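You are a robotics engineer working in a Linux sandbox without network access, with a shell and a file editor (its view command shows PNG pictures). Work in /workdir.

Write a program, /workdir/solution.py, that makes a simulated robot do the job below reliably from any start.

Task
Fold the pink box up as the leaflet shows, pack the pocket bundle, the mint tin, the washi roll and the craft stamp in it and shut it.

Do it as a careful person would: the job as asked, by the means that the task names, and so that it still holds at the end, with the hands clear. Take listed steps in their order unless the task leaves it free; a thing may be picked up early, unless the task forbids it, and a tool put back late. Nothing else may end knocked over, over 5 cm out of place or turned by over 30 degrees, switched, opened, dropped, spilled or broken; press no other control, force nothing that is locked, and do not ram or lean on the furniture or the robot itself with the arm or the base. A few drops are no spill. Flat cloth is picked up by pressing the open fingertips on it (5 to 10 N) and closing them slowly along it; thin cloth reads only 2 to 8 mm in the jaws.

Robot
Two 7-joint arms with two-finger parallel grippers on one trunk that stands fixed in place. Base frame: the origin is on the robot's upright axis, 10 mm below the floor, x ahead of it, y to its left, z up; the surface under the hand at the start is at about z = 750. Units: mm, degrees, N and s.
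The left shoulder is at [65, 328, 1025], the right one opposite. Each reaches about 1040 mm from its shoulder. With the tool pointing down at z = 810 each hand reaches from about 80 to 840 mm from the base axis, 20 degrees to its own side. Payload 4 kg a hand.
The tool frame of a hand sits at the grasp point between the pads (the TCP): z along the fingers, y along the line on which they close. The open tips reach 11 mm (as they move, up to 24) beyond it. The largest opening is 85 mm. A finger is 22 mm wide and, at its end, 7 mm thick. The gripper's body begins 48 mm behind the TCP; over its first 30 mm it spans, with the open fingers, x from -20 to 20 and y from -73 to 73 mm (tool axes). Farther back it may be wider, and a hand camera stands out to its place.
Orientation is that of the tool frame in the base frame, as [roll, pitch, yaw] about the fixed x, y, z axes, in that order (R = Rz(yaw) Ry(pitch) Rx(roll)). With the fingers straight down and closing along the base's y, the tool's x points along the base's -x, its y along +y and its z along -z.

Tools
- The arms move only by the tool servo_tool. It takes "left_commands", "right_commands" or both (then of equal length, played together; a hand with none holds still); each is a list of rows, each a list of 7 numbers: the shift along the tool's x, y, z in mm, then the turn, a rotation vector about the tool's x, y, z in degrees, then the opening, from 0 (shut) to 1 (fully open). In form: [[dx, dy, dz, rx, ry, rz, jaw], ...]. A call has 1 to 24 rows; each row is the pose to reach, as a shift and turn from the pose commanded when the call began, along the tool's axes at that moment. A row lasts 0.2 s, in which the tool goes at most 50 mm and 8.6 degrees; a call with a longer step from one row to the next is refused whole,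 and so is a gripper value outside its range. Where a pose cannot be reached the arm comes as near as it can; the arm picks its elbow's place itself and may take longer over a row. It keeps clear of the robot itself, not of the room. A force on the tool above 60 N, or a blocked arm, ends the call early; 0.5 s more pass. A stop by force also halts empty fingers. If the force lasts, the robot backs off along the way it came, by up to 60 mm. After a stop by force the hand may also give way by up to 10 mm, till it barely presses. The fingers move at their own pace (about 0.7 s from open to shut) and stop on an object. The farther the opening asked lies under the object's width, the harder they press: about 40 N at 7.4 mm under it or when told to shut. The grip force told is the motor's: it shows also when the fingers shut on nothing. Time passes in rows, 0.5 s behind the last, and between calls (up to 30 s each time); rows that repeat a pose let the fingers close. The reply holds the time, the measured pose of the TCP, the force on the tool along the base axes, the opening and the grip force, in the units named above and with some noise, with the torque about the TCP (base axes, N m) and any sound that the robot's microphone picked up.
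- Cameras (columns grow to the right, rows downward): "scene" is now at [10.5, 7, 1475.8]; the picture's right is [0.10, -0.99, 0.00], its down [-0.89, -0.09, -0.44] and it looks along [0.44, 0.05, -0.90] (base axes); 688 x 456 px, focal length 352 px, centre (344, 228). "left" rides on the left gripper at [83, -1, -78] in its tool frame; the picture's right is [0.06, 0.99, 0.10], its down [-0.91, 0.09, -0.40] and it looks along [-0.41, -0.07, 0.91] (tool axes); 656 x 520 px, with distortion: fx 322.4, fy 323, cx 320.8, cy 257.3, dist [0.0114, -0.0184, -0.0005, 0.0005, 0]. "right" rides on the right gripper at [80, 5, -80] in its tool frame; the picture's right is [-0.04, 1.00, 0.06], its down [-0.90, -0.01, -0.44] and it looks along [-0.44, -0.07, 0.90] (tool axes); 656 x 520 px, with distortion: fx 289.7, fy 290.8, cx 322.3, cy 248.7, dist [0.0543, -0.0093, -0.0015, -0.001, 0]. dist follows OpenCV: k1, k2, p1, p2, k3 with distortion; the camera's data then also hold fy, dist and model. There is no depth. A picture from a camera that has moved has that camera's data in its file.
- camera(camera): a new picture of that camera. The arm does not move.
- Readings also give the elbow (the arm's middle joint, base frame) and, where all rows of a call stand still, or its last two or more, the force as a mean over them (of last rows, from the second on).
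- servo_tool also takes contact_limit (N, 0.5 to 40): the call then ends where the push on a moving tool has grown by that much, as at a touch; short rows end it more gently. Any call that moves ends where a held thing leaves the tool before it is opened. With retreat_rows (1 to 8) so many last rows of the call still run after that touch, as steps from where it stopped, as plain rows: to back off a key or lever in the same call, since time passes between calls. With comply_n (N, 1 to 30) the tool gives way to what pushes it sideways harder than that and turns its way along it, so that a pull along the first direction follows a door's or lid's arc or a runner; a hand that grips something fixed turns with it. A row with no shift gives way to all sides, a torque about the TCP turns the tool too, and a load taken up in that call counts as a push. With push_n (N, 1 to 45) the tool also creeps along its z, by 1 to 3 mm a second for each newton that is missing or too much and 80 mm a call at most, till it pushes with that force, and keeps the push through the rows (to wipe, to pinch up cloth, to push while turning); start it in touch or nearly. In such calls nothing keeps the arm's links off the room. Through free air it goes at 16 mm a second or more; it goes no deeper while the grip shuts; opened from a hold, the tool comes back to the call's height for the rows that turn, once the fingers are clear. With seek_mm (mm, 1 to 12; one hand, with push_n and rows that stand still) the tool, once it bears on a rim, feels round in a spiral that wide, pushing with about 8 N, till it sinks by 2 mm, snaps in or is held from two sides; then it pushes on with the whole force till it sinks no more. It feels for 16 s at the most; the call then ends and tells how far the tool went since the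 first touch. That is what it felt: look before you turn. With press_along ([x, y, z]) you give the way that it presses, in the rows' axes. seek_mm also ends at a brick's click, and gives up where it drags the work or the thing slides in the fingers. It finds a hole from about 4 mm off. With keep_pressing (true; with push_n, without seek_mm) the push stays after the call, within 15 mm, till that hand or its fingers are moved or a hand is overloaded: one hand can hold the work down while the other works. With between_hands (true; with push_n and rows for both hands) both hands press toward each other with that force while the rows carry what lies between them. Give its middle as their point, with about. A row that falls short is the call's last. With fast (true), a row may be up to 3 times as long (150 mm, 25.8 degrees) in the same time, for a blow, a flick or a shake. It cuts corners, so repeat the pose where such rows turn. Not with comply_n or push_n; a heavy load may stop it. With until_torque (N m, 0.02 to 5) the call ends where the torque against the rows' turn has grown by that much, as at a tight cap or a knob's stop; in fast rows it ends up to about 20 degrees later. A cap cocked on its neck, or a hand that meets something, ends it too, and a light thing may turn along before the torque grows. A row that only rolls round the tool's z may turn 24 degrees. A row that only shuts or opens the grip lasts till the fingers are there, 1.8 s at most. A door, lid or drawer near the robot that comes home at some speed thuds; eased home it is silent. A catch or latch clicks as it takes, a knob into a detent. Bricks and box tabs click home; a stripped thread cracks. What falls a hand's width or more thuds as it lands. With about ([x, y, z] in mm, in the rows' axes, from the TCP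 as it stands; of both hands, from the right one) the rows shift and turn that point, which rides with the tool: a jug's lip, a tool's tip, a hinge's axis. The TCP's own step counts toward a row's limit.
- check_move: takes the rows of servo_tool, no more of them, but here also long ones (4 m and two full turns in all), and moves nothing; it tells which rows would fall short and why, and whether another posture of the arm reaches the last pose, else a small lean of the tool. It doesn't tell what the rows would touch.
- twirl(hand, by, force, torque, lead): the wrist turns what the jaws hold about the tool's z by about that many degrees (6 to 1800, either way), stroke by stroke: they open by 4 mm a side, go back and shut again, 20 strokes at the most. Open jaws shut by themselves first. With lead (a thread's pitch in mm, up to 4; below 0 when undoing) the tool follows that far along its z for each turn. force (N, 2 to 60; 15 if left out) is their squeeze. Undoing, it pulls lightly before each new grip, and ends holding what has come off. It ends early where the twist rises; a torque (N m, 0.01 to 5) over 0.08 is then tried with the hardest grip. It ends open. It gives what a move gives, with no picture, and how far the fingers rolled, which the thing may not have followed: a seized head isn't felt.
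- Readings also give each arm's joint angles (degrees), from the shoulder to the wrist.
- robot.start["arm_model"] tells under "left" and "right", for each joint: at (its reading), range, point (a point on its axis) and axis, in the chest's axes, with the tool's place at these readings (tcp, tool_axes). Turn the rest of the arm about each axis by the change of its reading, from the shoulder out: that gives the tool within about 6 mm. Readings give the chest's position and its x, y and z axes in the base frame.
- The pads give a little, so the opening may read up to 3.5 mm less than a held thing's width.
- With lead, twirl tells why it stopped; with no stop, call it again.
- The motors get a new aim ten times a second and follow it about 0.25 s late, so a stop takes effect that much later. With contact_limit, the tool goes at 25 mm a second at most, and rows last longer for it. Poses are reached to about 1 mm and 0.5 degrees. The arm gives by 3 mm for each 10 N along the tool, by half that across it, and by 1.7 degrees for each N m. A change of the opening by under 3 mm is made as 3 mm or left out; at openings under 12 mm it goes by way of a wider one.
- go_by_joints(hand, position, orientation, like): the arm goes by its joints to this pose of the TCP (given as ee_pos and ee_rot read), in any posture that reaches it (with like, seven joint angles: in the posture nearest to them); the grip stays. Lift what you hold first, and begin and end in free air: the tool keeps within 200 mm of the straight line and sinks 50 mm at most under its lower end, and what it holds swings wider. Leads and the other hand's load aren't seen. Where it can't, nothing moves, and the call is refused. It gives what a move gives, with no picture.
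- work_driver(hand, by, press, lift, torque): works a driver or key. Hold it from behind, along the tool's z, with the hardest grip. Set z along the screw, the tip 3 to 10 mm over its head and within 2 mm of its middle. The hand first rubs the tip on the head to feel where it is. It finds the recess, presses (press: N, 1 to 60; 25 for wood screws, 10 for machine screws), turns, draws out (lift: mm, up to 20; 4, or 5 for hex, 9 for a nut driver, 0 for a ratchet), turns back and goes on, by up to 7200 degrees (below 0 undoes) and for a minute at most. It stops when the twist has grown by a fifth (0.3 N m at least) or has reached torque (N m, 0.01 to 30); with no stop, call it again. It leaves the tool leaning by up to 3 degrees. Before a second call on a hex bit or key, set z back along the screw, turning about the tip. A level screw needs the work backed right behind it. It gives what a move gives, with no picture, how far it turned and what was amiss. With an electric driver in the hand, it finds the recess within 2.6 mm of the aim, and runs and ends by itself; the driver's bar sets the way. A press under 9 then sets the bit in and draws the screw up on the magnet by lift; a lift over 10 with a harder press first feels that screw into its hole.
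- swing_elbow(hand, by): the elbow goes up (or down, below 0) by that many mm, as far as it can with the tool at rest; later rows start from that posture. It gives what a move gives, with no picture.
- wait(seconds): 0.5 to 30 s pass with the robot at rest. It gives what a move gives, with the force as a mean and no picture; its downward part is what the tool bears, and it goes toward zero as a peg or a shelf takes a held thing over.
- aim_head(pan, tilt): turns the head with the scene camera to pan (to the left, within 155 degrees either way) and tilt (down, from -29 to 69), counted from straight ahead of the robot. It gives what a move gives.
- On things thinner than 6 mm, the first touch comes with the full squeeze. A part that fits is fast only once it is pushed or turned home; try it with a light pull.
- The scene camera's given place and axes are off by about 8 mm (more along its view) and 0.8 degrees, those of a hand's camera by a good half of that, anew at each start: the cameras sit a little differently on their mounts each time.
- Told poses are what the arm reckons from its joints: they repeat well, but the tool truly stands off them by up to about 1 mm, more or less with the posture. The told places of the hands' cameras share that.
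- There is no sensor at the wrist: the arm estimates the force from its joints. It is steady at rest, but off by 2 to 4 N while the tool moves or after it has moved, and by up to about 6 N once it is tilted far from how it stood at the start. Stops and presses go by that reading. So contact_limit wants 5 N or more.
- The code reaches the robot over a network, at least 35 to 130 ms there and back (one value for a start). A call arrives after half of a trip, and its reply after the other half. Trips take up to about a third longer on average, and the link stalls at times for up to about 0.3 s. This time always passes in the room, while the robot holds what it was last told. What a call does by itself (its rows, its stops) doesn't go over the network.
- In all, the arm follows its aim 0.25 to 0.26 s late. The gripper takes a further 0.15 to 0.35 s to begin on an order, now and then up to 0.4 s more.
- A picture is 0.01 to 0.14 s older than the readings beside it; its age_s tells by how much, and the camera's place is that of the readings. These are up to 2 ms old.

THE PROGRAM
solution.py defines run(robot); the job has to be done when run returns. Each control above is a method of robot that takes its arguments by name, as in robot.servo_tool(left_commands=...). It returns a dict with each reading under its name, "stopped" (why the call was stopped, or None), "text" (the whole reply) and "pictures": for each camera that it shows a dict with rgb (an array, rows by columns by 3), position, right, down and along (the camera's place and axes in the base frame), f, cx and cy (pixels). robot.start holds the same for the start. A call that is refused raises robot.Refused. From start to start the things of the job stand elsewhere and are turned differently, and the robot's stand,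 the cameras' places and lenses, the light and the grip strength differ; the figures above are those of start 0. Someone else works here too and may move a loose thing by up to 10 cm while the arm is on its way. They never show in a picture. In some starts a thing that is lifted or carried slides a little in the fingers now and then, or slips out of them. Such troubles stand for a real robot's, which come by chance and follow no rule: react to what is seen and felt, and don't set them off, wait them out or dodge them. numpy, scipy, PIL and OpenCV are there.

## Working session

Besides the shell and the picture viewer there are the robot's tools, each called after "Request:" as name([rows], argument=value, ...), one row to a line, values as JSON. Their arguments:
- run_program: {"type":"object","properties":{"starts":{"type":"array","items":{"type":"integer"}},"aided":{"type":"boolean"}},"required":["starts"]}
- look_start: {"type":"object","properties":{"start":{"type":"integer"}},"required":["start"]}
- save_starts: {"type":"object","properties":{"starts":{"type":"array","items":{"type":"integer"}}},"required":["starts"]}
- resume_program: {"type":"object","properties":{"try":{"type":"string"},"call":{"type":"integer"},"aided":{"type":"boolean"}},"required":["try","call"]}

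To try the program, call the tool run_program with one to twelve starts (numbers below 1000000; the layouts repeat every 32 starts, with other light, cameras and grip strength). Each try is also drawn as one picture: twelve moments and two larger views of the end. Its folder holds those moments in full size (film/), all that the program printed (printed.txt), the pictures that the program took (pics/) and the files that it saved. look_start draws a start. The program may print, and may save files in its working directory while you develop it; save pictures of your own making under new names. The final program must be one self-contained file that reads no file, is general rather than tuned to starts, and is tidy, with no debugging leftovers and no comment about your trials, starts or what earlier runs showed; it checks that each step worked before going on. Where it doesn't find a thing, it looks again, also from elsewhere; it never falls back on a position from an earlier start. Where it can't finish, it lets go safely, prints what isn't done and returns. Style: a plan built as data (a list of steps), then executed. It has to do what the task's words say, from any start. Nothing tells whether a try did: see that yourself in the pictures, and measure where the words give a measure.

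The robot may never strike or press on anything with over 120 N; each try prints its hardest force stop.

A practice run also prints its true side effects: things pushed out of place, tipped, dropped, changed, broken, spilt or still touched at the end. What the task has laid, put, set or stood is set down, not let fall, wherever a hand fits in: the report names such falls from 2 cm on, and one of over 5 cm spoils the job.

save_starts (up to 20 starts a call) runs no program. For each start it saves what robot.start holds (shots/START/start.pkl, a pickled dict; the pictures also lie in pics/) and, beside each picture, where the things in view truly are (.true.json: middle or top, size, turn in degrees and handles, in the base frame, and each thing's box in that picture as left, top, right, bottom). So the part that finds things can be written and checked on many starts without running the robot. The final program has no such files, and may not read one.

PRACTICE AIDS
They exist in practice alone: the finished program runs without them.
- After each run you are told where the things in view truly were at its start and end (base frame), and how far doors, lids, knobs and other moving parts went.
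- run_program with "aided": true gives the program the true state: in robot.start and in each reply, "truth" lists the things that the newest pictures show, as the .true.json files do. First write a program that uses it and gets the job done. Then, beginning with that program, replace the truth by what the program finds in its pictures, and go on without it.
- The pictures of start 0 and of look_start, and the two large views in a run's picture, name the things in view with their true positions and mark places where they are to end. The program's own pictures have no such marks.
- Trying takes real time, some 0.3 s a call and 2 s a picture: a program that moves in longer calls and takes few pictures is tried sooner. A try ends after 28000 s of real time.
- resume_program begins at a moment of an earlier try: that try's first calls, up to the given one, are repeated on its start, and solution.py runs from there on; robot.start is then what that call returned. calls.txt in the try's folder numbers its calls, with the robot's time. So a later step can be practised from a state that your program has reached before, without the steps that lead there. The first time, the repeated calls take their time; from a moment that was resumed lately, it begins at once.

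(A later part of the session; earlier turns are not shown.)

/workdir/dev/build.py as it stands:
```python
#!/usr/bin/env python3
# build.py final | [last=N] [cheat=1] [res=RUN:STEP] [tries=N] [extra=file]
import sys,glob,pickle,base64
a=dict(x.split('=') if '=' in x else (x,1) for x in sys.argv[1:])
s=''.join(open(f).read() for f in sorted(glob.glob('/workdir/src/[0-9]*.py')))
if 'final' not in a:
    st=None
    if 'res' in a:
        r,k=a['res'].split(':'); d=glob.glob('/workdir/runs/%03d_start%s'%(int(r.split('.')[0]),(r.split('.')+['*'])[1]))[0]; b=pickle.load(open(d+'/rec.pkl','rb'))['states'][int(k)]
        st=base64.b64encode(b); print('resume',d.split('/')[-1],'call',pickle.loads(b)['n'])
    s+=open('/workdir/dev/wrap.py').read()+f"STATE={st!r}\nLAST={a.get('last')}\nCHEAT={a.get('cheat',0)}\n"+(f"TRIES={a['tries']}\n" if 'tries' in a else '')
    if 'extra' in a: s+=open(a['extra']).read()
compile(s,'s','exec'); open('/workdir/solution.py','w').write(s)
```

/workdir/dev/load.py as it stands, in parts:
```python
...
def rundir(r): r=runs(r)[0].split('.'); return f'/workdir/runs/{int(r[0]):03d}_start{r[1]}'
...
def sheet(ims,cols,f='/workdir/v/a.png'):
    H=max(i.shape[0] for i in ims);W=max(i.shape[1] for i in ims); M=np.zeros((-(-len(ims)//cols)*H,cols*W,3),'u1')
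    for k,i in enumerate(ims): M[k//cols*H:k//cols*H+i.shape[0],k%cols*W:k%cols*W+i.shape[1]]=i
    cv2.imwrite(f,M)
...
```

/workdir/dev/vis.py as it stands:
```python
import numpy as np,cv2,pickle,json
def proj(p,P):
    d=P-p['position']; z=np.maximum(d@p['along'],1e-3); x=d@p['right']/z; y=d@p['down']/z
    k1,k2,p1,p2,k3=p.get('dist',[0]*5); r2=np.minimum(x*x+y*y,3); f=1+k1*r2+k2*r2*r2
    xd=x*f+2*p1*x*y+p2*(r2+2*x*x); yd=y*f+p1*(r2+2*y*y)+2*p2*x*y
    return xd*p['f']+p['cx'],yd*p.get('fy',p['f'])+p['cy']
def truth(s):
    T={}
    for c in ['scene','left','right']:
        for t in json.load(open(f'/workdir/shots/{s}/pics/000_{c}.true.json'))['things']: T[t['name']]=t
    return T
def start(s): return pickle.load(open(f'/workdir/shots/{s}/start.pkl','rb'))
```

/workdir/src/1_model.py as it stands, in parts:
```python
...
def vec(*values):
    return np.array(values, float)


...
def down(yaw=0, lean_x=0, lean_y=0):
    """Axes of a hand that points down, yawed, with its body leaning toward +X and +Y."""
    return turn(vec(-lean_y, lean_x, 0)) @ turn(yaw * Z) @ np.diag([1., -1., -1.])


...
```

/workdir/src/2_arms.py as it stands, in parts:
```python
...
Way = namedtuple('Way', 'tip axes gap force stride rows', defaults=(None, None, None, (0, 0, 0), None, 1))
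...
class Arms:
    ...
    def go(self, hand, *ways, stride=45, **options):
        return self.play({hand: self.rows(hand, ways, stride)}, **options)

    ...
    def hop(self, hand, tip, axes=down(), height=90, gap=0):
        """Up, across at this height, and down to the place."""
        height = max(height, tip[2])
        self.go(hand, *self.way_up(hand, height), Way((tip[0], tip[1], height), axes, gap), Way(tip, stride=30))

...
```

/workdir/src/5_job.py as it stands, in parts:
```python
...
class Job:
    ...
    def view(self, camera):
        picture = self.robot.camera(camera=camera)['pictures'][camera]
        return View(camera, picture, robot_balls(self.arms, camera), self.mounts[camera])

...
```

Request:
run_program(starts=[1,7,10,18], aided=true)

```text
start 1: the program ran to its end; ended at 494 s after 273 calls; force stops 1, the hardest at 68 N; side effects: none; picture: runs/055_start1/film.png
truly, at the start (base frame, mm): pink box middle [500.0, -233.0, 733.0], turned 175.0 degrees; pocket bundle middle [634.0, 112.0, 740.0], turned 150.0 degrees; pink box inside top [500.0, -235.0, 734.0], turned 175.0 degrees; mint tin middle [549.0, 152.0, 742.0], turned -10.0 degrees; washi roll middle [578.0, 209.0, 741.0], turned 1.0 degrees; craft stamp middle [660.0, 173.0, 741.0], turned 116.0 degrees; pink box right side middle [394.0, -224.0, 733.0], turned to -0.0 degrees (shut 90.0, open 0.0); pink box front wall middle [509.0, -133.0, 733.0], turned to -0.0 degrees (shut 90.0, open 0.0); pink box back wall middle [491.0, -334.0, 733.0], turned to -0.0 degrees (shut 90.0, open 0.0); pink box left side middle [606.0, -243.0, 733.0], turned to -0.0 degrees (shut 90.0, open 0.0); pink box wall top middle [512.0, -105.0, 733.0], turned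 to -0.0 degrees (shut 90.0, open 0.0); pink box right front ear middle [404.0, -122.0, 733.0], turned to -0.0 degrees (shut 90.0, open 0.0); pink box right back ear middle [386.0, -324.0, 733.0], turned to 0.0 degrees (shut 90.0, open 0.0); pink box left front ear middle [615.0, -141.0, 733.0], turned to -0.0 degrees (shut 90.0, open 0.0); pink box left back ear middle [597.0, -343.0, 733.0], turned to 0.0 degrees (shut 90.0, open 0.0); pink box inner wall middle [514.0, -77.0, 733.0], turned to 0.0 degrees (shut 90.0, open 0.0)
truly, at the end (base frame, mm): pink box middle [506.0, -106.0, 733.0], turned -178.0 degrees; pocket bundle middle [634.0, 112.0, 740.0], turned 150.0 degrees; pink box inside top [506.0, -107.0, 734.0], turned -178.0 degrees; mint tin middle [549.0, 152.0, 742.0], turned -10.0 degrees; washi roll middle [578.0, 209.0, 741.0], turned 1.0 degrees; craft stamp middle [660.0, 173.0, 741.0], turned 116.0 degrees; pink box inner wall middle [503.0, -21.0, 788.0], turned to 71.6 degrees (shut 90.0, open 0.0); pink box wall top middle [502.0, 1.0, 776.0], turned to 32.9 degrees (shut 90.0, open 0.0); pink box left back ear middle [565.0, -178.0, 760.0], turned to 86.0 degrees (shut 90.0, open 0.0); pink box right back ear middle [453.0, -185.0, 759.0], turned to 82.2 degrees (shut 90.0, open 0.0); pink box front wall middle [503.0, -14.0, 753.0], turned to 52.9 degrees (shut 90.0, open 0.0); pink box left front ear middle [558.0, -27.0, 760.0], turned to 83.9 degrees (shut 90.0, open 0.0); pink box right front ear middle [449.0, -32.0, 759.0], turned to 84.4 degrees (shut 90.0, open 0.0); pink box back wall middle [510.0, -207.0, 733.0], turned to 0.1 degrees (shut 90.0, open 0.0); pink box left side middle [590.0, -102.0, 757.0], turned to 85.3 degrees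 (shut 90.0, open 0.0); pink box right side middle [423.0, -109.0, 758.0], turned to 86.0 degrees (shut 90.0, open 0.0)
truly, parts that move: pink box right side turns from 90 (shut) to 0 (open) degrees: -0 at the start, -0 to 144.4 on the way, 86 at the end; pink box front wall turns from 90 (shut) to 0 (open) degrees: -0 at the start, -0 to 92.7 on the way, 52.9 at the end; pink box back wall turns from 90 (shut) to 0 (open) degrees: -0 at the start, -0 to 0.2 on the way, 0.1 at the end; pink box left side turns from 90 (shut) to 0 (open) degrees: -0 at the start, -0 to 143.3 on the way, 85.3 at the end; pink box wall top turns from 90 (shut) to 0 (open) degrees: -0 at the start, -0.1 to 59.9 on the way, 32.9 at the end; pink box right front ear turns from 90 (shut) to 0 (open) degrees: -0 at the start, -23 to 144.4 on the way, 84.4 at the end; pink box right back ear turns from 90 (shut) to 0 (open) degrees: 0 at the start, -22.9 to 145.9 on the way, 82.2 at the end; pink box left front ear turns from 90 (shut) to 0 (open) degrees: -0 at the start, -20 to 143.4 on the way, 83.9 at the end

start 7: the program ran to its end; ended at 60 s after 26 calls; force stops 0; side effects: none; picture: runs/055_start7/film.png
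truly, at the start (base frame, mm): pink box middle [679.0, -244.0, 735.0], turned 152.0 degrees; pocket bundle middle [659.0, 268.0, 743.0], turned -162.0 degrees; pink box inside top [678.0, -245.0, 736.0], turned 152.0 degrees; mint tin middle [761.0, 241.0, 743.0], turned 39.0 degrees; washi roll middle [645.0, 106.0, 743.0], turned -40.0 degrees; craft stamp middle [759.0, 142.0, 743.0], turned 66.0 degrees; pink box right back ear middle [538.0, -282.0, 735.0], turned to 0.0 degrees (shut 90.0, open 0.0); pink box right side middle [586.0, -193.0, 735.0], turned to -0.0 degrees (shut 90.0, open 0.0); pink box back wall middle [631.0, -333.0, 735.0], turned to -0.0 degrees (shut 90.0, open 0.0); pink box right lid wing middle [499.0, -374.0, 735.0], turned to 0.0 degrees (shut 90.0, open 0.0); pink box lid middle [585.0, -417.0, 735.0], turned to 0.0 degrees (shut 90.0, open 0.0); pink box right front ear middle [635.0, -103.0, 735.0], turned to -0.0 degrees (shut 90.0, open 0.0); pink box front wall middle [727.0, -155.0, 735.0], turned to -0.0 degrees (shut 90.0, open 0.0); pink box left back ear middle [724.0, -383.0, 735.0], turned to 0.0 degrees (shut 90.0, open 0.0); pink box left side middle [772.0, -295.0, 735.0], turned to -0.0 degrees (shut 90.0, open 0.0); pink box wall top middle [741.0, -130.0, 735.0], turned to -0.0 degrees (shut 90.0, open 0.0)
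truly, at the end (base frame, mm): pink box middle [679.0, -244.0, 735.0], turned 151.0 degrees; pocket bundle middle [659.0, 268.0, 743.0], turned -162.0 degrees; pink box inside top [678.0, -245.0, 736.0], turned 151.0 degrees; mint tin middle [761.0, 241.0, 743.0], turned 39.0 degrees; washi roll middle [645.0, 106.0, 743.0], turned -40.0 degrees; craft stamp middle [759.0, 142.0, 743.0], turned 66.0 degrees; pink box inner wall middle [754.0, -106.0, 735.0], turned to -0.0 degrees (shut 90.0, open 0.0); pink box lid middle [585.0, -417.0, 735.0], turned to 0.0 degrees (shut 90.0, open 0.0); pink box wall top middle [740.0, -130.0, 735.0], turned to -0.0 degrees (shut 90.0, open 0.0); pink box front wall middle [727.0, -155.0, 735.0], turned to 0.0 degrees (shut 90.0, open 0.0); pink box back wall middle [630.0, -333.0, 735.0], turned to -0.0 degrees (shut 90.0, open 0.0); pink box left lid wing middle [667.0, -466.0, 735.0], turned to 0.0 degrees (shut 90.0, open 0.0); pink box right front ear middle [635.0, -103.0, 735.0], turned to 0.0 degrees (shut 90.0, open 0.0); pink box left back ear middle [724.0, -383.0, 735.0], turned to 0.0 degrees (shut 90.0, open 0.0); pink box lid flap middle [541.0, -498.0, 735.0], turned to 0.0 degrees (shut 90.0, open 0.0); pink box right lid wing middle [499.0, -374.0, 735.0], turned to 0.0 degrees (shut 90.0, open 0.0)
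truly, parts that move: pink box right back ear turns from 90 (shut) to 0 (open) degrees: 0 at the start, 0 to 0 on the way, -0 at the end; pink box right side turns from 90 (shut) to 0 (open) degrees: -0 at the start, -0 to -0 on the way, -0 at the end; pink box back wall turns from 90 (shut) to 0 (open) degrees: -0 at the start, -0 to -0 on the way, -0 at the end; pink box right lid wing turns from 90 (shut) to 0 (open) degrees: 0 at the start, 0 to 0 on the way, 0 at the end; pink box lid turns from 90 (shut) to 0 (open) degrees: 0 at the start, 0 to 0 on the way, 0 at the end; pink box right front ear turns from 90 (shut) to 0 (open) degrees: -0 at the start, -0 to -0 on the way, 0 at the end; pink box front wall turns from 90 (shut) to 0 (open) degrees: -0 at the start, -0 to -0 on the way, 0 at the end; pink box left back ear turns from 90 (shut) to 0 (open) degrees: 0 at the start, 0 to 0 on the way, 0 at the end

start 10: the program ran to its end; ended at 462 s after 259 calls; force stops 0; side effects: none; picture: runs/055_start10/film.png
truly, at the start (base frame, mm): pink box middle [427.0, -374.0, 739.0], turned 145.0 degrees; pocket bundle middle [474.0, 161.0, 747.0], turned 111.0 degrees; pink box inside top [426.0, -376.0, 740.0], turned 145.0 degrees; mint tin middle [378.0, 113.0, 747.0], turned -22.0 degrees; washi roll middle [382.0, 7.0, 747.0], turned 20.0 degrees; craft stamp middle [474.0, 54.0, 747.0], turned -89.0 degrees; pink box front wall middle [485.0, -292.0, 739.0], turned to -0.0 degrees (shut 90.0, open 0.0); pink box wall top middle [501.0, -269.0, 739.0], turned to -0.0 degrees (shut 90.0, open 0.0); pink box right front ear middle [399.0, -230.0, 739.0], turned to -0.0 degrees (shut 90.0, open 0.0); pink box inner wall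 middle [517.0, -246.0, 739.0], turned to -0.0 degrees (shut 90.0, open 0.0); pink box right side middle [340.0, -313.0, 739.0], turned to 0.0 degrees (shut 90.0, open 0.0); pink box left front ear middle [572.0, -352.0, 739.0], turned to -0.0 degrees (shut 90.0, open 0.0); pink box left side middle [514.0, -436.0, 739.0], turned to -0.0 degrees (shut 90.0, open 0.0); pink box back wall middle [368.0, -457.0, 739.0], turned to -0.0 degrees (shut 90.0, open 0.0); pink box right back ear middle [282.0, -396.0, 739.0], turned to 0.0 degrees (shut 90.0, open 0.0); pink box left back ear middle [455.0, -518.0, 739.0], turned to 0.0 degrees (shut 90.0, open 0.0)
truly, at the end (base frame, mm): pink box middle [436.0, -148.0, 739.0], turned -175.0 degrees; pocket bundle middle [474.0, 161.0, 747.0], turned 111.0 degrees; pink box inside top [436.0, -150.0, 740.0], turned -175.0 degrees; mint tin middle [378.0, 113.0, 747.0], turned -22.0 degrees; washi roll middle [382.0, 7.0, 747.0], turned 20.0 degrees; craft stamp middle [474.0, 54.0, 747.0], turned -89.0 degrees; pink box right lid wing middle [357.0, -356.0, 739.0], turned to 0.3 degrees (shut 90.0, open 0.0); pink box right back ear middle [388.0, -230.0, 763.0], turned to 82.1 degrees (shut 90.0, open 0.0); pink box lid middle [452.0, -345.0, 739.0], turned to 0.0 degrees (shut 90.0, open 0.0); pink box lid flap middle [459.0, -436.0, 739.0], turned to 0.1 degrees (shut 90.0, open 0.0); pink box left lid wing middle [547.0, -340.0, 739.0], turned to 0.1 degrees (shut 90.0, open 0.0); pink box back wall middle [444.0, -249.0, 739.0], turned to -0.0 degrees (shut 90.0, open 0.0); pink box left back ear middle [496.0, -221.0, 763.0], turned to 82.3 degrees (shut 90.0, open 0.0); pink box right side middle [354.0, -155.0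, 763.0], turned to 89.1 degrees (shut 90.0, open 0.0); pink box left side middle [517.0, -142.0, 763.0], turned to 89.1 degrees (shut 90.0, open 0.0); pink box right front ear middle [377.0, -80.0, 764.0], turned to 89.6 degrees (shut 90.0, open 0.0)
truly, parts that move: pink box front wall turns from 90 (shut) to 0 (open) degrees: -0 at the start, -0.1 to 90.6 on the way, 89.4 at the end; pink box wall top turns from 90 (shut) to 0 (open) degrees: -0 at the start, -0.1 to 88.2 on the way, 86.7 at the end; pink box right front ear turns from 90 (shut) to 0 (open) degrees: -0 at the start, -20.6 to 145.6 on the way, 89.6 at the end; pink box inner wall turns from 90 (shut) to 0 (open) degrees: -0 at the start, -0.2 to 106.9 on the way, 92.4 at the end; pink box right side turns from 90 (shut) to 0 (open) degrees: 0 at the start, 0 to 143.5 on the way, 89.1 at the end; pink box left front ear turns from 90 (shut) to 0 (open) degrees: -0 at the start, -19.8 to 144.5 on the way, 89.6 at the end; pink box left side turns from 90 (shut) to 0 (open) degrees: -0 at the start, -0 to 143.2 on the way, 89.1 at the end; pink box back wall turns from 90 (shut) to 0 (open) degrees: -0 at the start, -0 to 0.1 on the way, -0 at the end

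start 18: the program ran to its end; ended at 482 s after 275 calls; force stops 1, the hardest at 60 N; side effects: swap box inner is still touched; picture: runs/055_start18/film.png
truly, at the start (base frame, mm): pink box middle [416.0, -175.0, 748.0], turned 136.0 degrees; pocket bundle middle [453.0, 220.0, 756.0], turned 31.0 degrees; pink box inside top [414.0, -177.0, 749.0], turned 136.0 degrees; mint tin middle [403.0, 104.0, 757.0], turned -10.0 degrees; washi roll middle [539.0, 145.0, 756.0], turned 4.0 degrees; craft stamp middle [533.0, 240.0, 756.0], turned 89.0 degrees; pink box left back ear middle [421.0, -322.0, 748.0], turned to 0.0 degrees (shut 90.0, open 0.0); pink box left side middle [492.0, -250.0, 748.0], turned to -0.0 degrees (shut 90.0, open 0.0); leaflet middle [698.0, -199.0, 879.0], turned -95.0 degrees; pink box left lid wing middle [344.0, -386.0, 748.0], turned to 0.0 degrees (shut 90.0, open 0.0); pink box left front ear middle [563.0, -176.0, 748.0], turned to -0.0 degrees (shut 90.0, open 0.0); pink box back wall middle [345.0, -248.0, 748.0], turned to -0.0 degrees (shut 90.0, open 0.0); pink box lid middle [278.0, -316.0, 748.0], turned to -0.0 degrees (shut 90.0, open 0.0); pink box front wall middle [486.0, -103.0, 748.0], turned to -0.0 degrees (shut 90.0, open 0.0); pink box wall top middle [506.0, -83.0, 748.0], turned to -0.0 degrees (shut 90.0, open 0.0); pink box inner wall middle [525.0, -63.0, 748.0], turned to 0.0 degrees (shut 90.0, open 0.0)
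truly, at the end (base frame, mm): pink box middle [420.0, -88.0, 748.0], turned -158.0 degrees; pocket bundle middle [453.0, 220.0, 756.0], turned 31.0 degrees; pink box inside top [420.0, -90.0, 749.0], turned -158.0 degrees; mint tin middle [399.0, 121.0, 757.0], turned -8.0 degrees; washi roll middle [539.0, 145.0, 756.0], turned 4.0 degrees; craft stamp middle [533.0, 240.0, 756.0], turned 89.0 degrees; pink box right front ear middle [341.0, -38.0, 774.0], turned to 84.1 degrees (shut 90.0, open 0.0); pink box inner wall middle [388.0, -9.0, 806.0], turned to 47.5 degrees (shut 90.0, open 0.0); pink box wall top middle [380.0, 10.0, 790.0], turned to 48.8 degrees (shut 90.0, open 0.0); pink box front wall middle [385.0, -3.0, 767.0], turned to 51.6 degrees (shut 90.0, open 0.0); pink box right side middle [343.0, -120.0, 772.0], turned to 85.9 degrees (shut 90.0, open 0.0); pink box left front ear middle [441.0, 3.0, 774.0], turned to 84.0 degrees (shut 90.0, open 0.0); pink box left back ear middle [501.0, -138.0, 774.0], turned to 82.4 degrees (shut 90.0, open 0.0); pink box right back ear middle [397.0, -180.0, 774.0], turned to 82.9 degrees (shut 90.0, open 0.0); pink box left side middle [497.0, -57.0, 772.0], turned to 85.7 degrees (shut 90.0, open 0.0); pink box back wall middle [458.0, -182.0, 748.0], turned to 0.0 degrees (shut 90.0, open 0.0)
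truly, parts that move: pink box left back ear turns from 90 (shut) to 0 (open) degrees: 0 at the start, -21.9 to 146.3 on the way, 82.4 at the end; pink box left side turns from 90 (shut) to 0 (open) degrees: -0 at the start, -0 to 144 on the way, 85.7 at the end; pink box left lid wing turns from 90 (shut) to 0 (open) degrees: 0 at the start, 0 to 0.1 on the way, 0.1 at the end; pink box left front ear turns from 90 (shut) to 0 (open) degrees: -0 at the start, -21.9 to 144.4 on the way, 84 at the end; pink box back wall turns from 90 (shut) to 0 (open) degrees: -0 at the start, -5.5 to 0.1 on the way, 0 at the end; pink box lid turns from 90 (shut) to 0 (open) degrees: -0 at the start, -0 to -0 on the way, -0 at the end; pink box front wall turns from 90 (shut) to 0 (open) degrees: -0 at the start, -0.1 to 91.2 on the way, 51.6 at the end; pink box wall top turns from 90 (shut) to 0 (open) degrees: -0 at the start, -0.2 to 98.8 on the way, 48.8 at the end
```

```bash
cd /workdir; dev/L -f 54
```

```text
ls: cannot access '/workdir/runs/054_start*': No such file or directory
```

```bash
cd /workdir && dev/L -f 55; dev/L 55.7 2 | head -12; for s in 1 18; do dev/L 55.$s 11 12 | head -48; done; dev/L -s 55.10 | tail -18 | cut -c1-120
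```

```text
--- 055_start1
8:   #121 NOTE stopped in row 18 (left hand): the force on the tool passed its limit at 68 N (the readings are from after the stop); 
8: fold the near back ear in: a move was stopped (stopped in row 18 (left hand): the force on the tool passed its limit at 68 N (the readings are from
12:   #216 NOTE stopped in row 3 (left hand): the held thing left the tool; 
12: roll it over till its tabs catch: the tabs haven't caught
12:   #236 NOTE stopped in row 4 (left hand): the held thing left the tool; 
12: roll it over till its tabs catch: the tabs haven't caught
12:   #259 NOTE stopped in row 4 (left hand): the held thing left the tool; 
12:   #265 NOTE stopped in row 5 (left hand): the held thing left the tool; 
12: roll it over till its tabs catch: the tabs haven't caught
12: NOT DONE: roll it over till its tabs catch; draw the lid into reach; fold the near wing up; make room behind the lid; fold the far wing up; fold t
--- 055_start7
2:   #12 NOTE left hand out of reach, approached as far as the arm can: row 16 (row 16: joint 4 at its end (1 is at the shoulder); short by 9.0 mm and
2: lay it square: an arm fell short of its aim
2:   #13 NOTE left hand out of reach, approached as far as the arm can: row 2 (row 2: joint 4 at its end (1 is at the shoulder); short by 10.0 mm and 
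2: lifting the left hand: an arm fell short of its aim
2:   #18 NOTE left hand out of reach, approached as far as the arm can: row 3 (row 3: joint 4 at its end (1 is at the shoulder); short by 21.0 mm and 
2: lay it square: an arm fell short of its aim
2:   #24 NOTE left hand out of reach, approached as far as the arm can: row 3 (row 3: joint 4 at its end (1 is at the shoulder); short by 21.0 mm and 
2: lay it square: an arm fell short of its aim
2: NOT DONE: lay it square; check the cameras; fold the near side up; make room behind; fold the far side up; fold the far back ear in; fold the near 
--- 055_start10
8: fold the near back ear in: the box slid under the pinning hand
12:   #204 NOTE stopped in row 4 (left hand): the held thing left the tool; 
12:   #210 NOTE stopped in row 4 (left hand): the held thing left the tool; 
12:   #211 NOTE stopped in row 1 (left hand): the held thing left the tool; 
14:   #239 NOTE left hand out of reach, approached as far as the arm can: row 20 (row 20: joint 4 at its end (1 is at the shoulder); short by 32.0 mm 
14: fold the near wing up: an arm fell short of its aim
14:   #240 NOTE left hand out of reach, approached as far as the arm can: row 2 (row 2: joint 4 at its end (1 is at the shoulder); short by 11.0 mm an
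14: lifting the left hand: an arm fell short of its aim
14:   #248 NOTE left hand out of reach, approached as far as the arm can: row 7 (row 7: joint 4 at its end (1 is at the shoulder); short by 31.0 mm an
14: fold the near wing up: an arm fell short of its aim
14:   #249 NOTE left hand out of reach, approached as far as the arm can: row 2 (row 2: joint 4 at its end (1 is at the shoulder); short by 13.0 mm an
14: lifting the left hand: an arm fell short of its aim
14:   #257 NOTE left hand out of reach, approached as far as the arm can: row 7 (row 7: joint 4 at its end (1 is at the shoulder); short by 31.0 mm an
14: fold the near wing up: an arm fell short of its aim
14:   #258 NOTE left hand out of reach, approached as far as the arm can: row 2 (row 2: joint 4 at its end (1 is at the shoulder); short by 13.0 mm an
14: lifting the left hand: an arm fell short of its aim
14: NOT DONE: fold the near wing up; make room behind the lid; fold the far wing up; fold the flap up; raise the back wall; look for the things; pack 
--- 055_start18
8: fold the near back ear in: the box slid under the pinning hand
12:   #232 NOTE stopped in row 1 (left hand): the held thing left the tool; 
12:   #235 NOTE stopped in row 4 (right hand): the force on the tool passed its limit at 60 N (the readings are from after the stop); 
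12: roll it over till its tabs catch: a move was stopped (stopped in row 4 (right hand): the force on the tool passed its limit at 60 N (the readings 
12:   #250 NOTE stopped in row 4 (left hand): the held thing left the tool; 
12:   #253 NOTE stopped in row 4 (left hand): the held thing left the tool; 
12: roll it over till its tabs catch: the tabs haven't caught
12: roll it over till its tabs catch: the inner wall jams
12:   #274 NOTE left hand out of reach, approached as far as the arm can: row 1 (row 1: the arm can't take that pose from this posture; short by 0.0 m
12: lifting the left hand: an arm fell short of its aim
12: NOT DONE: roll it over till its tabs catch; draw the lid into reach; fold the near wing up; make room behind the lid; fold the far wing up; fold t
== 2 slide_blank near #8 t=24 [684,-243,740]-28.2 s1.00 e[4.5,0.3,6.9,-0.2] 
    .9 r[26.3,-169.6,27.3] F[-1,0,-0] 
    .10 r[26.2,-169.7,-4.2] F[-1,1,1] 
    .11 r[26.1,-169.7,-4.4] F[2,2,9] 
  #12 NOTE left hand out of reach, approached as far as the arm can: row 16 (row 16: joint 4 at its end (1 is at the shoulder); short by 9.0 mm and 0.0 degrees)
    .12 l[-38.8,158.0,92.5] F[1,0,-1] 
lay it square: an arm fell short of its aim
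  #13 NOTE left hand out of reach, approached as far as the arm can: row 2 (row 2: joint 4 at its end (1 is at the shoulder); short by 10.0 mm and 0.0 degrees)
    .13 l[-40.4,158.1,120.6] F[1,1,-1] 
lifting the left hand: an arm fell short of its aim
    .14 r[25.2,-169.4,129.7] F[-0,1,-1] 
== 2 slide_blank near #14 t=40 [684,-243,733]-28.2 s1.00 e[4.8,0.7,-0.5,0.8] 
== 11 raise_front_wall #174 t=306 [508,-110,731]2.8 s0.98 e[0.3,0.4,-0.1,-0.2] 
    .175 l[-40.2,164.6,109.9] F[-1,-1,-0] 
    .176 r[-2.3,-44.5,83.1] F[-0,-0,-0] 
  look #178 t=310 [507,-110,731]2.7 s0.96 e[0.3,0.4,-0.1,-0.3] 
    .179 r[-2.5,-45.1,82.7] F[-0,-0,-1] 
    .180 r[-1.9,-45.8,3.1] F[1,-7,41] 
    .181 l[12.1,189.4,109.9] F[-3,-1,2] 
  look #184 t=318 [507,-110,731]2.7 s0.98 e[0.5,0.1,-0.1,-0.3] inner wall=0/0
    .185 l[11.3,194.9,2.9] F[-1,-1,0] 
    .186 l[12.4,191.2,0.5] F[-1,2,3] 
    .187 l[12.5,189.7,0.5] F[-2,17,5] 
    .188 l[8.1,160.0,35.8] F[-0,3,-1] fw=4 wt=11 iw=54 
    .189 l[12.1,195.6,40.9] F[-0,-2,1] fw=0 wt=0 iw=24 
    .190 l[11.2,188.8,110.5] F[-2,0,-1] 
  look #193 t=331 [507,-110,731]2.6 s0.98 e[0.3,0.5,-0.1,-0.4] inner wall=24/24 far front ear=90/82
    .194 l[11.7,194.5,1.7] F[-1,-1,0] 
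    .195 l[11.9,87.3,86.5] F[-2,1,1] fw=70 wt=9 nfe=85 ffe=85 iw=42 
    .196 l[-1.8,64.6,57.5] F[-3,-2,33] fw=93 wt=29 nfe=106 ffe=104 iw=60 
    .197 l[-1.8,64.1,57.2] F[-3,-2,39] wt=34 iw=54 
    .198 fs=82 wt=45 ffe=107 iw=43 
    .199 l[0.4,85.3,89.9] F[-0,-0,0] fw=61 wt=25 nfe=84 ffe=84 iw=40 
    .200 l[-0.0,169.3,118.4] F[-1,-3,1] fw=53 wt=23 nfe=82 iw=37 
  look #203 t=357 [507,-111,731]2.5 s0.99 e[0.4,-1.1,-0.1,-0.5] front wall=50/53 wall top=38/23 inner wall=24/37
done: raise the front wall
== 12 roll_wall_over #203 t=357 [507,-111,731]2.5 s0.99 e[0.4,-1.1,-0.1,-0.5] wall top=38/23 inner wall=24/37
    .204 l[-42.4,158.1,49.0] F[-1,-1,-1] g56.4 
    .205 l[-42.0,58.8,41.9] F[-2,-0,5] g60.4 fw=91 wt=38 nfe=96 ffe=96 iw=56 
    .206 l[-42.2,55.8,35.9] F[-4,4,9] g53.1 wt=33 iw=71 
    .207 l[-41.1,58.7,29.8] F[-3,5,10] g52.1 wt=31 nfe=94 ffe=94 iw=78 
    .208 l[-40.6,61.1,24.6] F[-2,3,13] g52.5 iw=81 
    .209 l[-40.8,62.9,21.9] F[-1,-2,10] g51.5 iw=85 
    .210 l[-40.8,65.5,19.8] F[1,-4,7] g51.5 ns=83 fw=88 wt=34 nfe=89 ffe=89 iw=89 
    .211 l[-41.0,66.8,19.7] F[-1,-6,6] g49.5 
    .212 l[-41.3,69.6,19.4] F[1,-5,6] g45.9 
    .213 l[-41.5,67.6,19.0] F[-1,-7,4] g45.5 fs=84 
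    .214 l[-42.3,70.8,12.8] F[2,-5,7] g46.5 fw=84 iw=82 
    .215 l[-42.4,72.3,15.8] F[-3,-1,2] g45.5 
  #216 NOTE stopped in row 3 (left hand): the held thing left the tool; 
    .216 l[-41.9,71.0,71.4] F[-1,-1,-0] g21.4 fw=62 wt=28 nfe=84 ffe=84 iw=65 
    .217 l[-0.8,140.5,109.6] F[-0,-2,-1] r[-1.5,-43.6,2.9] F[-4,-8,44] fw=53 wt=23 nfe=82 ffe=82 iw=53 
  look #220 t=402 [508,-109,731]2.4 s0.89 e[1.1,0.5,-0.1,-0.6] front wall=47/53 wall top=82/23 inner wall=94/53
roll it over till its tabs catch: the tabs haven't caught
    .221 l[-2.2,137.9,129.7] F[-1,-2,-1] 
    .222 r[-2.2,-45.4,128.2] F[0,0,-0] 
== 12 roll_wall_over #222 t=406 [508,-109,731]2.4 s0.89 e[1.1,0.5,-0.1,-0.6] wall top=82/23 inner wall=94/53
    .223 l[-2.6,165.6,110.8] F[-0,-1,-1] 
    .224 r[-0.0,-44.5,80.4] F[-1,-1,1] 
  look #226 t=412 [507,-108,731]2.6 s0.85 e[0.7,0.8,-0.1,-0.4] wall top=77/23 inner wall=94/53
== 11 raise_front_wall #192 t=334 [422,-95,746]22.7 s0.97 e[-0.8,-1.8,-0.0,-0.3] 
    .193 l[-40.9,166.2,110.8] F[-1,1,-2] 
    .194 r[-0.1,-45.2,83.5] F[-1,2,-1] 
  look #196 t=339 [422,-94,746]22.6 s0.97 e[-1.0,-1.1,-0.0,-0.4] 
    .197 r[-1.2,-45.4,83.5] F[0,2,-1] 
    .198 r[-0.3,-45.9,3.2] F[1,-5,39] 
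    .199 l[10.9,190.9,110.8] F[-1,2,-0] 
  look #202 t=346 [422,-94,746]22.6 s0.99 e[-0.9,-0.9,-0.0,-0.4] inner wall=1/0
    .203 l[11.7,196.7,5.2] F[-0,1,-2] 
    .204 l[11.8,191.1,0.2] F[-0,1,-1] 
    .205 l[12.1,190.5,0.8] F[1,18,0] 
    .206 l[12.3,166.7,43.0] F[0,11,9] wt=9 iw=51 
    .207 l[12.2,197.0,41.7] F[1,2,-2] wt=-0 iw=21 
    .208 l[12.0,190.6,111.2] F[-3,2,-1] 
  look #211 t=359 [422,-94,746]22.5 s0.98 e[-1.1,-1.1,-0.0,-0.5] inner wall=21/21
    .212 l[11.8,196.5,2.9] F[-1,2,-2] 
    .213 l[12.1,88.4,88.1] F[-2,4,-0] ffe=86 fw=70 wt=9 iw=40 nfe=84 
    .214 l[-0.7,67.5,57.6] F[-0,2,38] fs=82 ffe=96 fw=91 wt=24 iw=66 nfe=94 
    .215 l[-0.7,67.3,57.5] F[0,1,39] iw=64 
    .216 fs=87 ffe=89 fw=85 wt=76 iw=33 ns=87 nfe=89 
    .217 l[-0.2,86.4,90.9] F[0,1,-2] ffe=84 fw=50 wt=40 iw=37 nfe=84 
    .218 l[0.3,170.8,121.0] F[-1,2,-1] 
  look #221 t=383 [423,-94,746]22.4 s0.98 e[-0.1,-0.5,-0.0,-0.6] front wall=51/50 wall top=40/40
done: raise the front wall
== 12 roll_wall_over #221 t=383 [423,-94,746]22.4 s0.98 e[-0.1,-0.5,-0.0,-0.6] 
    .222 l[-41.8,161.1,51.1] F[-1,1,-1] g56.3 
    .223 l[-41.8,61.7,42.2] F[-1,2,0] g56.3 fs=84 ffe=89 fw=86 wt=58 iw=55 ns=84 nfe=89 
    .224 l[-42.0,57.1,33.0] F[-1,2,1] g47.7 wt=60 iw=62 
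    .225 l[-42.0,59.2,25.1] F[-1,1,3] g40.6 fs=87 ffe=93 fw=90 wt=68 iw=66 ns=87 nfe=93 
    .226 l[-41.6,63.3,19.5] F[-0,2,3] g36.5 wt=74 iw=72 
    .227 l[-41.7,67.2,16.7] F[-0,2,3] g28.8 wt=77 iw=79 
    .228 l[-41.6,70.5,15.1] F[0,2,2] g24.0 iw=87 
    .229 l[-41.5,73.7,14.4] F[1,0,2] g19.8 ffe=90 wt=69 iw=102 nfe=90 box[0.2,1.0,0.6]
    .230 l[-41.8,75.0,14.2] F[1,-0,1] g15.7 iw=108 
    .231 l[-41.6,73.7,13.9] F[-0,-0,1] g9.9 iw=112 
  #232 NOTE stopped in row 1 (left hand): the held thing left the tool; 
    .232 l[-41.1,74.2,13.7] F[-0,3,1] g17.9 wt=67 iw=101 box[-0.2,5.1,-0.4]
    .233 l[-41.5,76.5,11.3] F[1,3,6] g9.9 r[-1.3,-46.1,3.1] F[-0,-6,42] iw=111 
    .234 l[-42.0,73.8,13.7] F[1,-0,-2] g21.1 iw=100 
  #235 NOTE stopped in row 4 (right hand): the force on the tool passed its limit at 60 N (the readings are from after the stop); 
    .235 l[-41.4,72.6,51.3] F[1,-1,5] g20.8 ffe=85 fw=46 wt=50 iw=71 nfe=85 box[-0.8,4.3,0.6]
roll it over till its tabs catch: a move was stopped (stopped in row 4 (right hand): the force on the tool passed its limit at 60 N (the readings are from after the stop)
    .236 r[-1.6,-45.6,128.9] F[0,1,-3] 
    .237 l[-42.3,74.0,52.0] F[0,-0,-1] g30.7 ffe=82 wt=46 nfe=83 
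    .238 l[-43.7,76.7,122.5] F[-1,2,-1] g30.7 fw=43 wt=44 iw=64 
== 12 roll_wall_over #238 t=417 [423,-94,746]22.4 s0.98 e[2.4,-3.6,-0.0,-0.6] front wall=51/43 inner wall=36/64
    .239 l[-41.9,167.4,102.5] F[-0,1,-2] 
    .240 r[-0.4,-43.9,81.0] F[1,0,2] 
  #239 NOTE left hand out of reach, approached as far as the arm can: row 20 (row 20: joint 4 at its end (1 is at the sh
fold the near wing up: an arm fell short of its aim
  #240 NOTE left hand out of reach, approached as far as the arm can: row 2 (row 2: joint 4 at its end (1 is at the shou
lifting the left hand: an arm fell short of its aim
== 14 fold_wing near 
  look #245 t=436 [437,-148,737]4.1 s0.99 e[1.8,0.1,-0.3,-0.9] 
  #248 NOTE left hand out of reach, approached as far as the arm can: row 7 (row 7: joint 4 at its end (1 is at the shou
fold the near wing up: an arm fell short of its aim
  #249 NOTE left hand out of reach, approached as far as the arm can: row 2 (row 2: joint 4 at its end (1 is at the shou
lifting the left hand: an arm fell short of its aim
== 14 fold_wing near 
  look #254 t=451 [438,-148,737]4.1 s0.98 e[1.9,0.1,-0.3,-0.9] 
  #257 NOTE left hand out of reach, approached as far as the arm can: row 7 (row 7: joint 4 at its end (1 is at the shou
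fold the near wing up: an arm fell short of its aim
  #258 NOTE left hand out of reach, approached as far as the arm can: row 2 (row 2: joint 4 at its end (1 is at the shou
lifting the left hand: an arm fell short of its aim
NOT DONE: fold the near wing up; make room behind the lid; fold the far wing up; fold the flap up; raise the back wall; 
== end #259 t=462 [438,-148,737]4.1 s0.98 e[1.9,0.2,-0.3,-0.9] floor=0/0 front wall=90/89 wall top=90/87 inner wall=90/9
```

```bash
cd /workdir && dev/L 55.1 7 8 | cut -c1-130 | grep -v '^done'; dev/L 55.18 8 | head -12| cut -c1-130; dev/L -s 55.18 | sed -n '12,60p' | cut -c1-110
```

```text
== 7 fold_ear far back #97 t=200 [491,-142,731]-0.8 s0.99 e[0.6,0.6,-0.1,0.2] 
    .98 r[40.2,-170.3,109.5] F[-1,-0,-1] 
    .99 l[0.0,40.1,83.0] F[-2,-2,0] 
  look #101 t=205 [491,-142,731]-0.7 s0.99 e[0.7,0.3,-0.1,0.3] 
    .102 l[0.1,40.3,83.0] F[-2,-2,0] 
    .103 l[0.3,40.2,3.2] F[-4,1,36] 
    .104 r[20.3,-120.0,89.6] F[-0,-0,0] 
  look #107 t=211 [492,-142,731]-0.9 s0.99 e[0.8,0.7,-0.1,0.1] far back ear=2/-7
    .108 r[106.5,-110.9,6.4] F[0,-1,0] 
    .109 r[45.3,-46.7,8.3] F[-2,-1,3] fs=93 fbe=151 
    .110 
    .111 r[50.8,-104.8,6.4] F[0,0,0] fs=85 fbe=87 
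    .112 r[20.7,-119.8,89.9] F[-0,1,-0] 
  look #115 t=225 [491,-142,731]-1.4 s0.99 e[0.6,0.8,-0.1,-0.4] far back ear=87/86
== 8 fold_ear near back #115 t=225 [491,-142,731]-1.4 s0.99 e[0.6,0.8,-0.1,-0.4] 
    .116 r[-59.4,-119.9,89.9] F[-0,-0,1] 
  look #119 t=227 [491,-142,731]-1.4 s0.98 e[0.6,0.7,-0.1,-0.4] near back ear=-9/-9
    .120 r[-113.3,-105.1,6.7] F[0,0,-0] 
  #121 NOTE stopped in row 18 (left hand): the force on the tool passed its limit at 68 N (the readings are from after the stop); 
    .121 r[-40.2,-67.5,10.3] F[-0,-1,-0] ns=91 nbe=73 box[15.4,32.1,4.4]
fold the near back ear in: a move was stopped (stopped in row 18 (left hand): the force on the tool passed its limit at 68 N (the 
    .122 r[-41.0,-67.1,129.8] F[-2,0,0] ns=86 nbe=46 
    .123 l[9.1,55.3,130.2] F[-1,1,-2] 
== 8 fold_ear near back #123 t=237 [491,-142,731]-1.4 s0.98 e[-16.4,-32.1,-0.1,-4.4] near back ear=-9/46
    .124 r[-41.7,-168.7,111.7] F[0,0,0] 
    .125 l[-0.6,39.3,83.1] F[-2,-2,-0] 
  look #127 t=241 [508,-110,731]2.7 s0.94 e[0.9,0.1,-0.1,-0.3] near back ear=-2/46
    .128 l[-0.3,39.4,82.7] F[-2,-1,1] 
  look #130 t=243 [508,-109,731]2.7 s0.94 e[0.7,0.5,-0.1,-0.3] near back ear=0/46
    .131 l[-0.3,38.9,82.6] F[-2,-1,1] 
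    .132 l[0.0,39.0,3.7] F[-4,2,38] 
    .133 r[-61.6,-120.0,90.3] F[-1,0,-0] 
  look #136 t=249 [508,-109,731]2.5 s0.98 e[1.1,0.6,-0.1,-0.5] near back ear=44/46
    .137 r[-77.3,-118.9,7.0] F[-1,0,1] 
    .138 r[-46.8,-48.2,6.5] F[-1,-1,1] nbe=146 
    .139 
    .140 r[-51.4,-105.7,7.9] F[-1,-0,-0] ns=83 nbe=85 
    .141 r[-61.6,-119.6,91.0] F[-0,0,-0] nbe=82 
  look #144 t=262 [508,-109,731]2.6 s0.97 e[0.8,0.5,-0.1,-0.4] near back ear=82/82
== 8 fold_ear near back #123 t=236 [383,-142,746]-9.2 s0.98 e[0.7,-0.9,-0.0,-0.2] 
    .124 r[-60.0,-120.4,89.2] F[1,-0,-1] 
  look #127 t=238 [383,-142,746]-9.2 s0.99 e[0.7,-1.3,-0.0,-0.2] near back ear=-10/-9
    .128 r[-114.3,-104.4,5.9] F[0,1,0] 
    .129 r[-58.2,-73.2,12.1] F[-9,-37,18] bw=-6 nbe=18 ns=110 box[15.9,23.3,10.2]
    .130 
    .131 r[-48.7,-105.9,7.0] F[-0,2,-0] bw=0 nbe=6 ns=90 box[24.1,21.4,16.2]
    .132 r[-59.1,-119.3,90.3] F[1,1,-2] ns=86 
  look #135 t=252 [410,-126,746]6.5 s0.99 e[0.2,-1.2,-0.0,-0.5] near back ear=4/5
    .136 r[-103.4,-112.0,7.2] F[-0,1,4] nbe=9 
    .137 r[-61.1,-71.6,14.3] F[-5,-46,20] bw=-5 nbe=20 ns=108 box[10.5,30.0,10.5] tin[18,242,11]-12
    .138 
== 4 fold_side near 
  look #55 t=127 [384,-142,746]-7.4 s1.00 e[-0.5,-0.5,-0.0,-0.4] 
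  look #61 t=135 [384,-143,746]-7.5 s1.00 e[-0.1,-1.2,-0.0,-0.5] near side=-0/0
  look #70 t=147 [384,-143,746]-7.9 s1.00 e[-0.4,-1.1,-0.0,0.1] near side=17/18
  look #78 t=168 [384,-142,746]-8.1 s1.00 e[-0.1,-0.9,-0.0,-0.1] near side=86/85
== 5 slide_blank far 
== 6 fold_side far 
  look #82 t=172 [384,-143,746]-8.2 s1.00 e[0.4,-0.8,-0.0,-0.2] 
  look #88 t=178 [384,-142,746]-8.2 s1.00 e[0.2,-0.0,-0.0,-0.2] far side=1/0
  look #97 t=192 [383,-143,746]-8.8 s1.00 e[0.3,-0.6,-0.0,-0.8] far side=20/19
  look #105 t=212 [383,-143,746]-8.8 s0.99 e[0.1,-0.7,-0.0,-0.8] far side=87/85
== 7 fold_ear far back 
  look #109 t=217 [383,-142,746]-8.7 s0.99 e[0.3,-0.5,-0.0,-0.7] 
  look #115 t=222 [384,-143,746]-8.8 s0.99 e[0.9,-1.0,-0.0,-0.8] far back ear=-10/-8
  look #123 t=236 [383,-142,746]-9.2 s0.98 e[0.7,-0.9,-0.0,-0.2] far back ear=83/83
== 8 fold_ear near back 
  look #127 t=238 [383,-142,746]-9.2 s0.99 e[0.7,-1.3,-0.0,-0.2] near back ear=-10/-9
  look #135 t=252 [410,-126,746]6.5 s0.99 e[0.2,-1.2,-0.0,-0.5] near back ear=4/5
  look #143 t=267 [423,-98,746]20.8 s1.00 e[0.0,-1.2,-0.0,-0.2] near back ear=7/7
fold the near back ear in: the box slid under the pinning hand
== 8 fold_ear near back 
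  look #148 t=274 [421,-97,746]20.7 s0.99 e[0.1,-0.3,-0.0,-0.3] 
  look #154 t=279 [422,-98,746]20.7 s0.99 e[0.6,-0.9,-0.0,-0.3] near back ear=5/7
  look #162 t=294 [424,-94,746]22.5 s0.98 e[-0.1,-0.6,-0.0,-0.5] near front ear=-0/-9 near back ear=83/83
== 9 fold_ear far front 
  look #166 t=300 [422,-94,746]22.5 s0.97 e[-0.8,-0.7,-0.0,-0.5] near front ear=1/-9
  look #172 t=304 [423,-94,746]22.6 s0.97 e[-0.5,-0.8,-0.0,-0.4] near front ear=2/-9 far front ear=-9/-8
  look #180 t=318 [422,-95,746]22.6 s0.98 e[-0.8,-1.1,-0.0,-0.4] near front ear=1/-9 far front ear=84/82
== 10 fold_ear near front 
  look #184 t=321 [422,-95,746]22.7 s1.00 e[-1.1,-1.4,-0.0,-0.3] near front ear=-7/-9
  look #192 t=334 [422,-95,746]22.7 s0.97 e[-0.8,-1.8,-0.0,-0.3] near front ear=83/82
== 11 raise_front_wall 
  look #196 t=339 [422,-94,746]22.6 s0.97 e[-1.0,-1.1,-0.0,-0.4] 
  look #202 t=346 [422,-94,746]22.6 s0.99 e[-0.9,-0.9,-0.0,-0.4] inner wall=1/0
  look #211 t=359 [422,-94,746]22.5 s0.98 e[-1.1,-1.1,-0.0,-0.5] inner wall=21/21
  look #221 t=383 [423,-94,746]22.4 s0.98 e[-0.1,-0.5,-0.0,-0.6] front wall=51/50 wall top=40/40
== 12 roll_wall_over 
  #232 NOTE stopped in row 1 (left hand): the held thing left the tool; 
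  #235 NOTE stopped in row 4 (right hand): the force on the tool passed its limit at 60 N (the readings are fr
roll it over till its tabs catch: a move was stopped (stopped in row 4 (right hand): the force on the tool pas
== 12 roll_wall_over 
  look #242 t=421 [420,-91,746]22.2 s0.96 e[-0.3,-0.8,-0.0,-0.8] inner wall=49/64
  #250 NOTE stopped in row 4 (left hand): the held thing left the tool; 
  #253 NOTE stopped in row 4 (left hand): the held thing left the tool; 
  look #262 t=457 [420,-88,746]21.8 s0.87 e[-0.1,-0.1,-0.0,-0.2] front wall=52/52 wall top=81/44 inner wall=95
roll it over till its tabs catch: the tabs haven't caught
== 12 roll_wall_over 
  look #268 t=466 [419,-88,746]21.7 s0.94 e[-0.6,0.0,-0.0,-0.3] inner wall=94/66
roll it over till its tabs catch: the inner wall jams
```

```bash
cd /workdir && cat > /tmp/x_roll.py <<'EOF'
def roll_test(job):
    arms = job.arms
    def at(y, z, gap, lean=0, press=0, rows=1):
        axes = down(0, 0, -lean)
        return Way(vec(-42, y, z) - axes[:, 1] * gap / 2, axes, gap, -press * Z, rows=rows)
    arms.hop('left', at(132, 50, 56).tip, height=105, gap=56)
    for y, z in ((100, 54), (80, 60), (60, 60), (43, 55), (33, 42)):
        arms.go('left', at(y, z, 56, press=2), stride=6); job.view('left')
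    for y, z, gap, lean in ((33, 31, 47, 0), (38, 21, 42, 4), (45, 14, 37, 8)):
        arms.go('left', at(y, z, gap, lean, rows=4)); job.view('left')
PLAN=PLAN[:12]+[('t',roll_test)]
EOF
python3 dev/build.py tries=1 res=55.1:11 extra=/tmp/x_roll.py
cat > dev/pics.py <<'EOF'
exec(open('/workdir/dev/load.py').read())
# pics.py run cam lastN [cols] [x0 y0 x1 y1]
a=sys.argv; F=sorted(glob.glob(rundir(a[1])+f'/pics/*_{a[2]}.png'),key=lambda f:int(f.split('/')[-1].split('_')[0]))[-int(a[3]):]
x0,y0,x1,y1=map(int,a[5:9]) if len(a)>5 else (0,0,999,999)
sheet([np.uint8(255*(cv2.imread(f)[y0:y1,x0:x1]/255)**.6) for f in F],int(a[4]))
EOF
```

```text
resume 055_start1 call 174
```

Request:
resume_program(try="055_start1", call=174, aided=true)

```text
start 1: the program ran to its end; ended at 375 s after 47 calls; force stops 1, the hardest at 68 N; side effects: swap box is still touched; swap box front is still touched; swap box inner is still touched; picture: runs/056_start1/film.png
truly, at the start (base frame, mm): pink box middle [500.0, -233.0, 733.0], turned 175.0 degrees; pocket bundle middle [634.0, 112.0, 740.0], turned 150.0 degrees; pink box inside top [500.0, -235.0, 734.0], turned 175.0 degrees; mint tin middle [549.0, 152.0, 742.0], turned -10.0 degrees; washi roll middle [578.0, 209.0, 741.0], turned 1.0 degrees; craft stamp middle [660.0, 173.0, 741.0], turned 116.0 degrees; pink box right side middle [394.0, -224.0, 733.0], turned to -0.0 degrees (shut 90.0, open 0.0); pink box front wall middle [509.0, -133.0, 733.0], turned to -0.0 degrees (shut 90.0, open 0.0); pink box back wall middle [491.0, -334.0, 733.0], turned to -0.0 degrees (shut 90.0, open 0.0); pink box left side middle [606.0, -243.0, 733.0], turned to -0.0 degrees (shut 90.0, open 0.0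); pink box wall top middle [512.0, -105.0, 733.0], turned to -0.0 degrees (shut 90.0, open 0.0); pink box right front ear middle [404.0, -122.0, 733.0], turned to -0.0 degrees (shut 90.0, open 0.0); pink box right back ear middle [386.0, -324.0, 733.0], turned to 0.0 degrees (shut 90.0, open 0.0); pink box left front ear middle [615.0, -141.0, 733.0], turned to -0.0 degrees (shut 90.0, open 0.0); pink box left back ear middle [597.0, -343.0, 733.0], turned to 0.0 degrees (shut 90.0, open 0.0); pink box inner wall middle [514.0, -77.0, 733.0], turned to 0.0 degrees (shut 90.0, open 0.0)
truly, at the end (base frame, mm): pink box middle [507.0, -110.0, 733.0], turned -177.0 degrees; pocket bundle middle [634.0, 112.0, 740.0], turned 150.0 degrees; pink box inside top [507.0, -112.0, 734.0], turned -177.0 degrees; mint tin middle [549.0, 152.0, 742.0], turned -10.0 degrees; washi roll middle [578.0, 209.0, 741.0], turned 1.0 degrees; craft stamp middle [660.0, 173.0, 741.0], turned 116.0 degrees; pink box right front ear middle [448.0, -42.0, 761.0], turned to 93.9 degrees (shut 90.0, open 0.0); pink box inner wall middle [505.0, -61.0, 779.0], turned to 75.0 degrees (shut 90.0, open 0.0); pink box wall top middle [503.0, -37.0, 785.0], turned to 34.8 degrees (shut 90.0, open 0.0); pink box front wall middle [503.0, -34.0, 758.0], turned to 90.9 degrees (shut 90.0, open 0.0); pink box back wall middle [512.0, -211.0, 733.0], turned to 0.0 degrees (shut 90.0, open 0.0); pink box right back ear middle [453.0, -190.0, 761.0], turned to 82.2 degrees (shut 90.0, open 0.0); pink box left back ear middle [568.0, -183.0, 761.0], turned to 86.1 degrees (shut 90.0, open 0.0); pink box right side middle [422.0, -114.0, 757.0], turned to 82.3 degrees (shut 90.0, open 0.0); pink box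 left front ear middle [559.0, -37.0, 761.0], turned to 93.9 degrees (shut 90.0, open 0.0); pink box left side middle [592.0, -106.0, 757.0], turned to 82.3 degrees (shut 90.0, open 0.0)
truly, parts that move: pink box right side turns from 90 (shut) to 0 (open) degrees: -0 at the start, -0 to 144.4 on the way, 82.3 at the end; pink box front wall turns from 90 (shut) to 0 (open) degrees: -0 at the start, -0 to 92.6 on the way, 90.9 at the end; pink box back wall turns from 90 (shut) to 0 (open) degrees: -0 at the start, -0 to -0 on the way, 0 at the end; pink box left side turns from 90 (shut) to 0 (open) degrees: -0 at the start, -0 to 143.3 on the way, 82.3 at the end; pink box wall top turns from 90 (shut) to 0 (open) degrees: -0 at the start, -0.1 to 46.8 on the way, 34.8 at the end; pink box right front ear turns from 90 (shut) to 0 (open) degrees: -0 at the start, -23 to 144.4 on the way, 93.9 at the end; pink box right back ear turns from 90 (shut) to 0 (open) degrees: 0 at the start, -22.9 to 145.9 on the way, 82.2 at the end; pink box left front ear turns from 90 (shut) to 0 (open) degrees: -0 at the start, -20 to 143.4 on the way, 93.9 at the end
```

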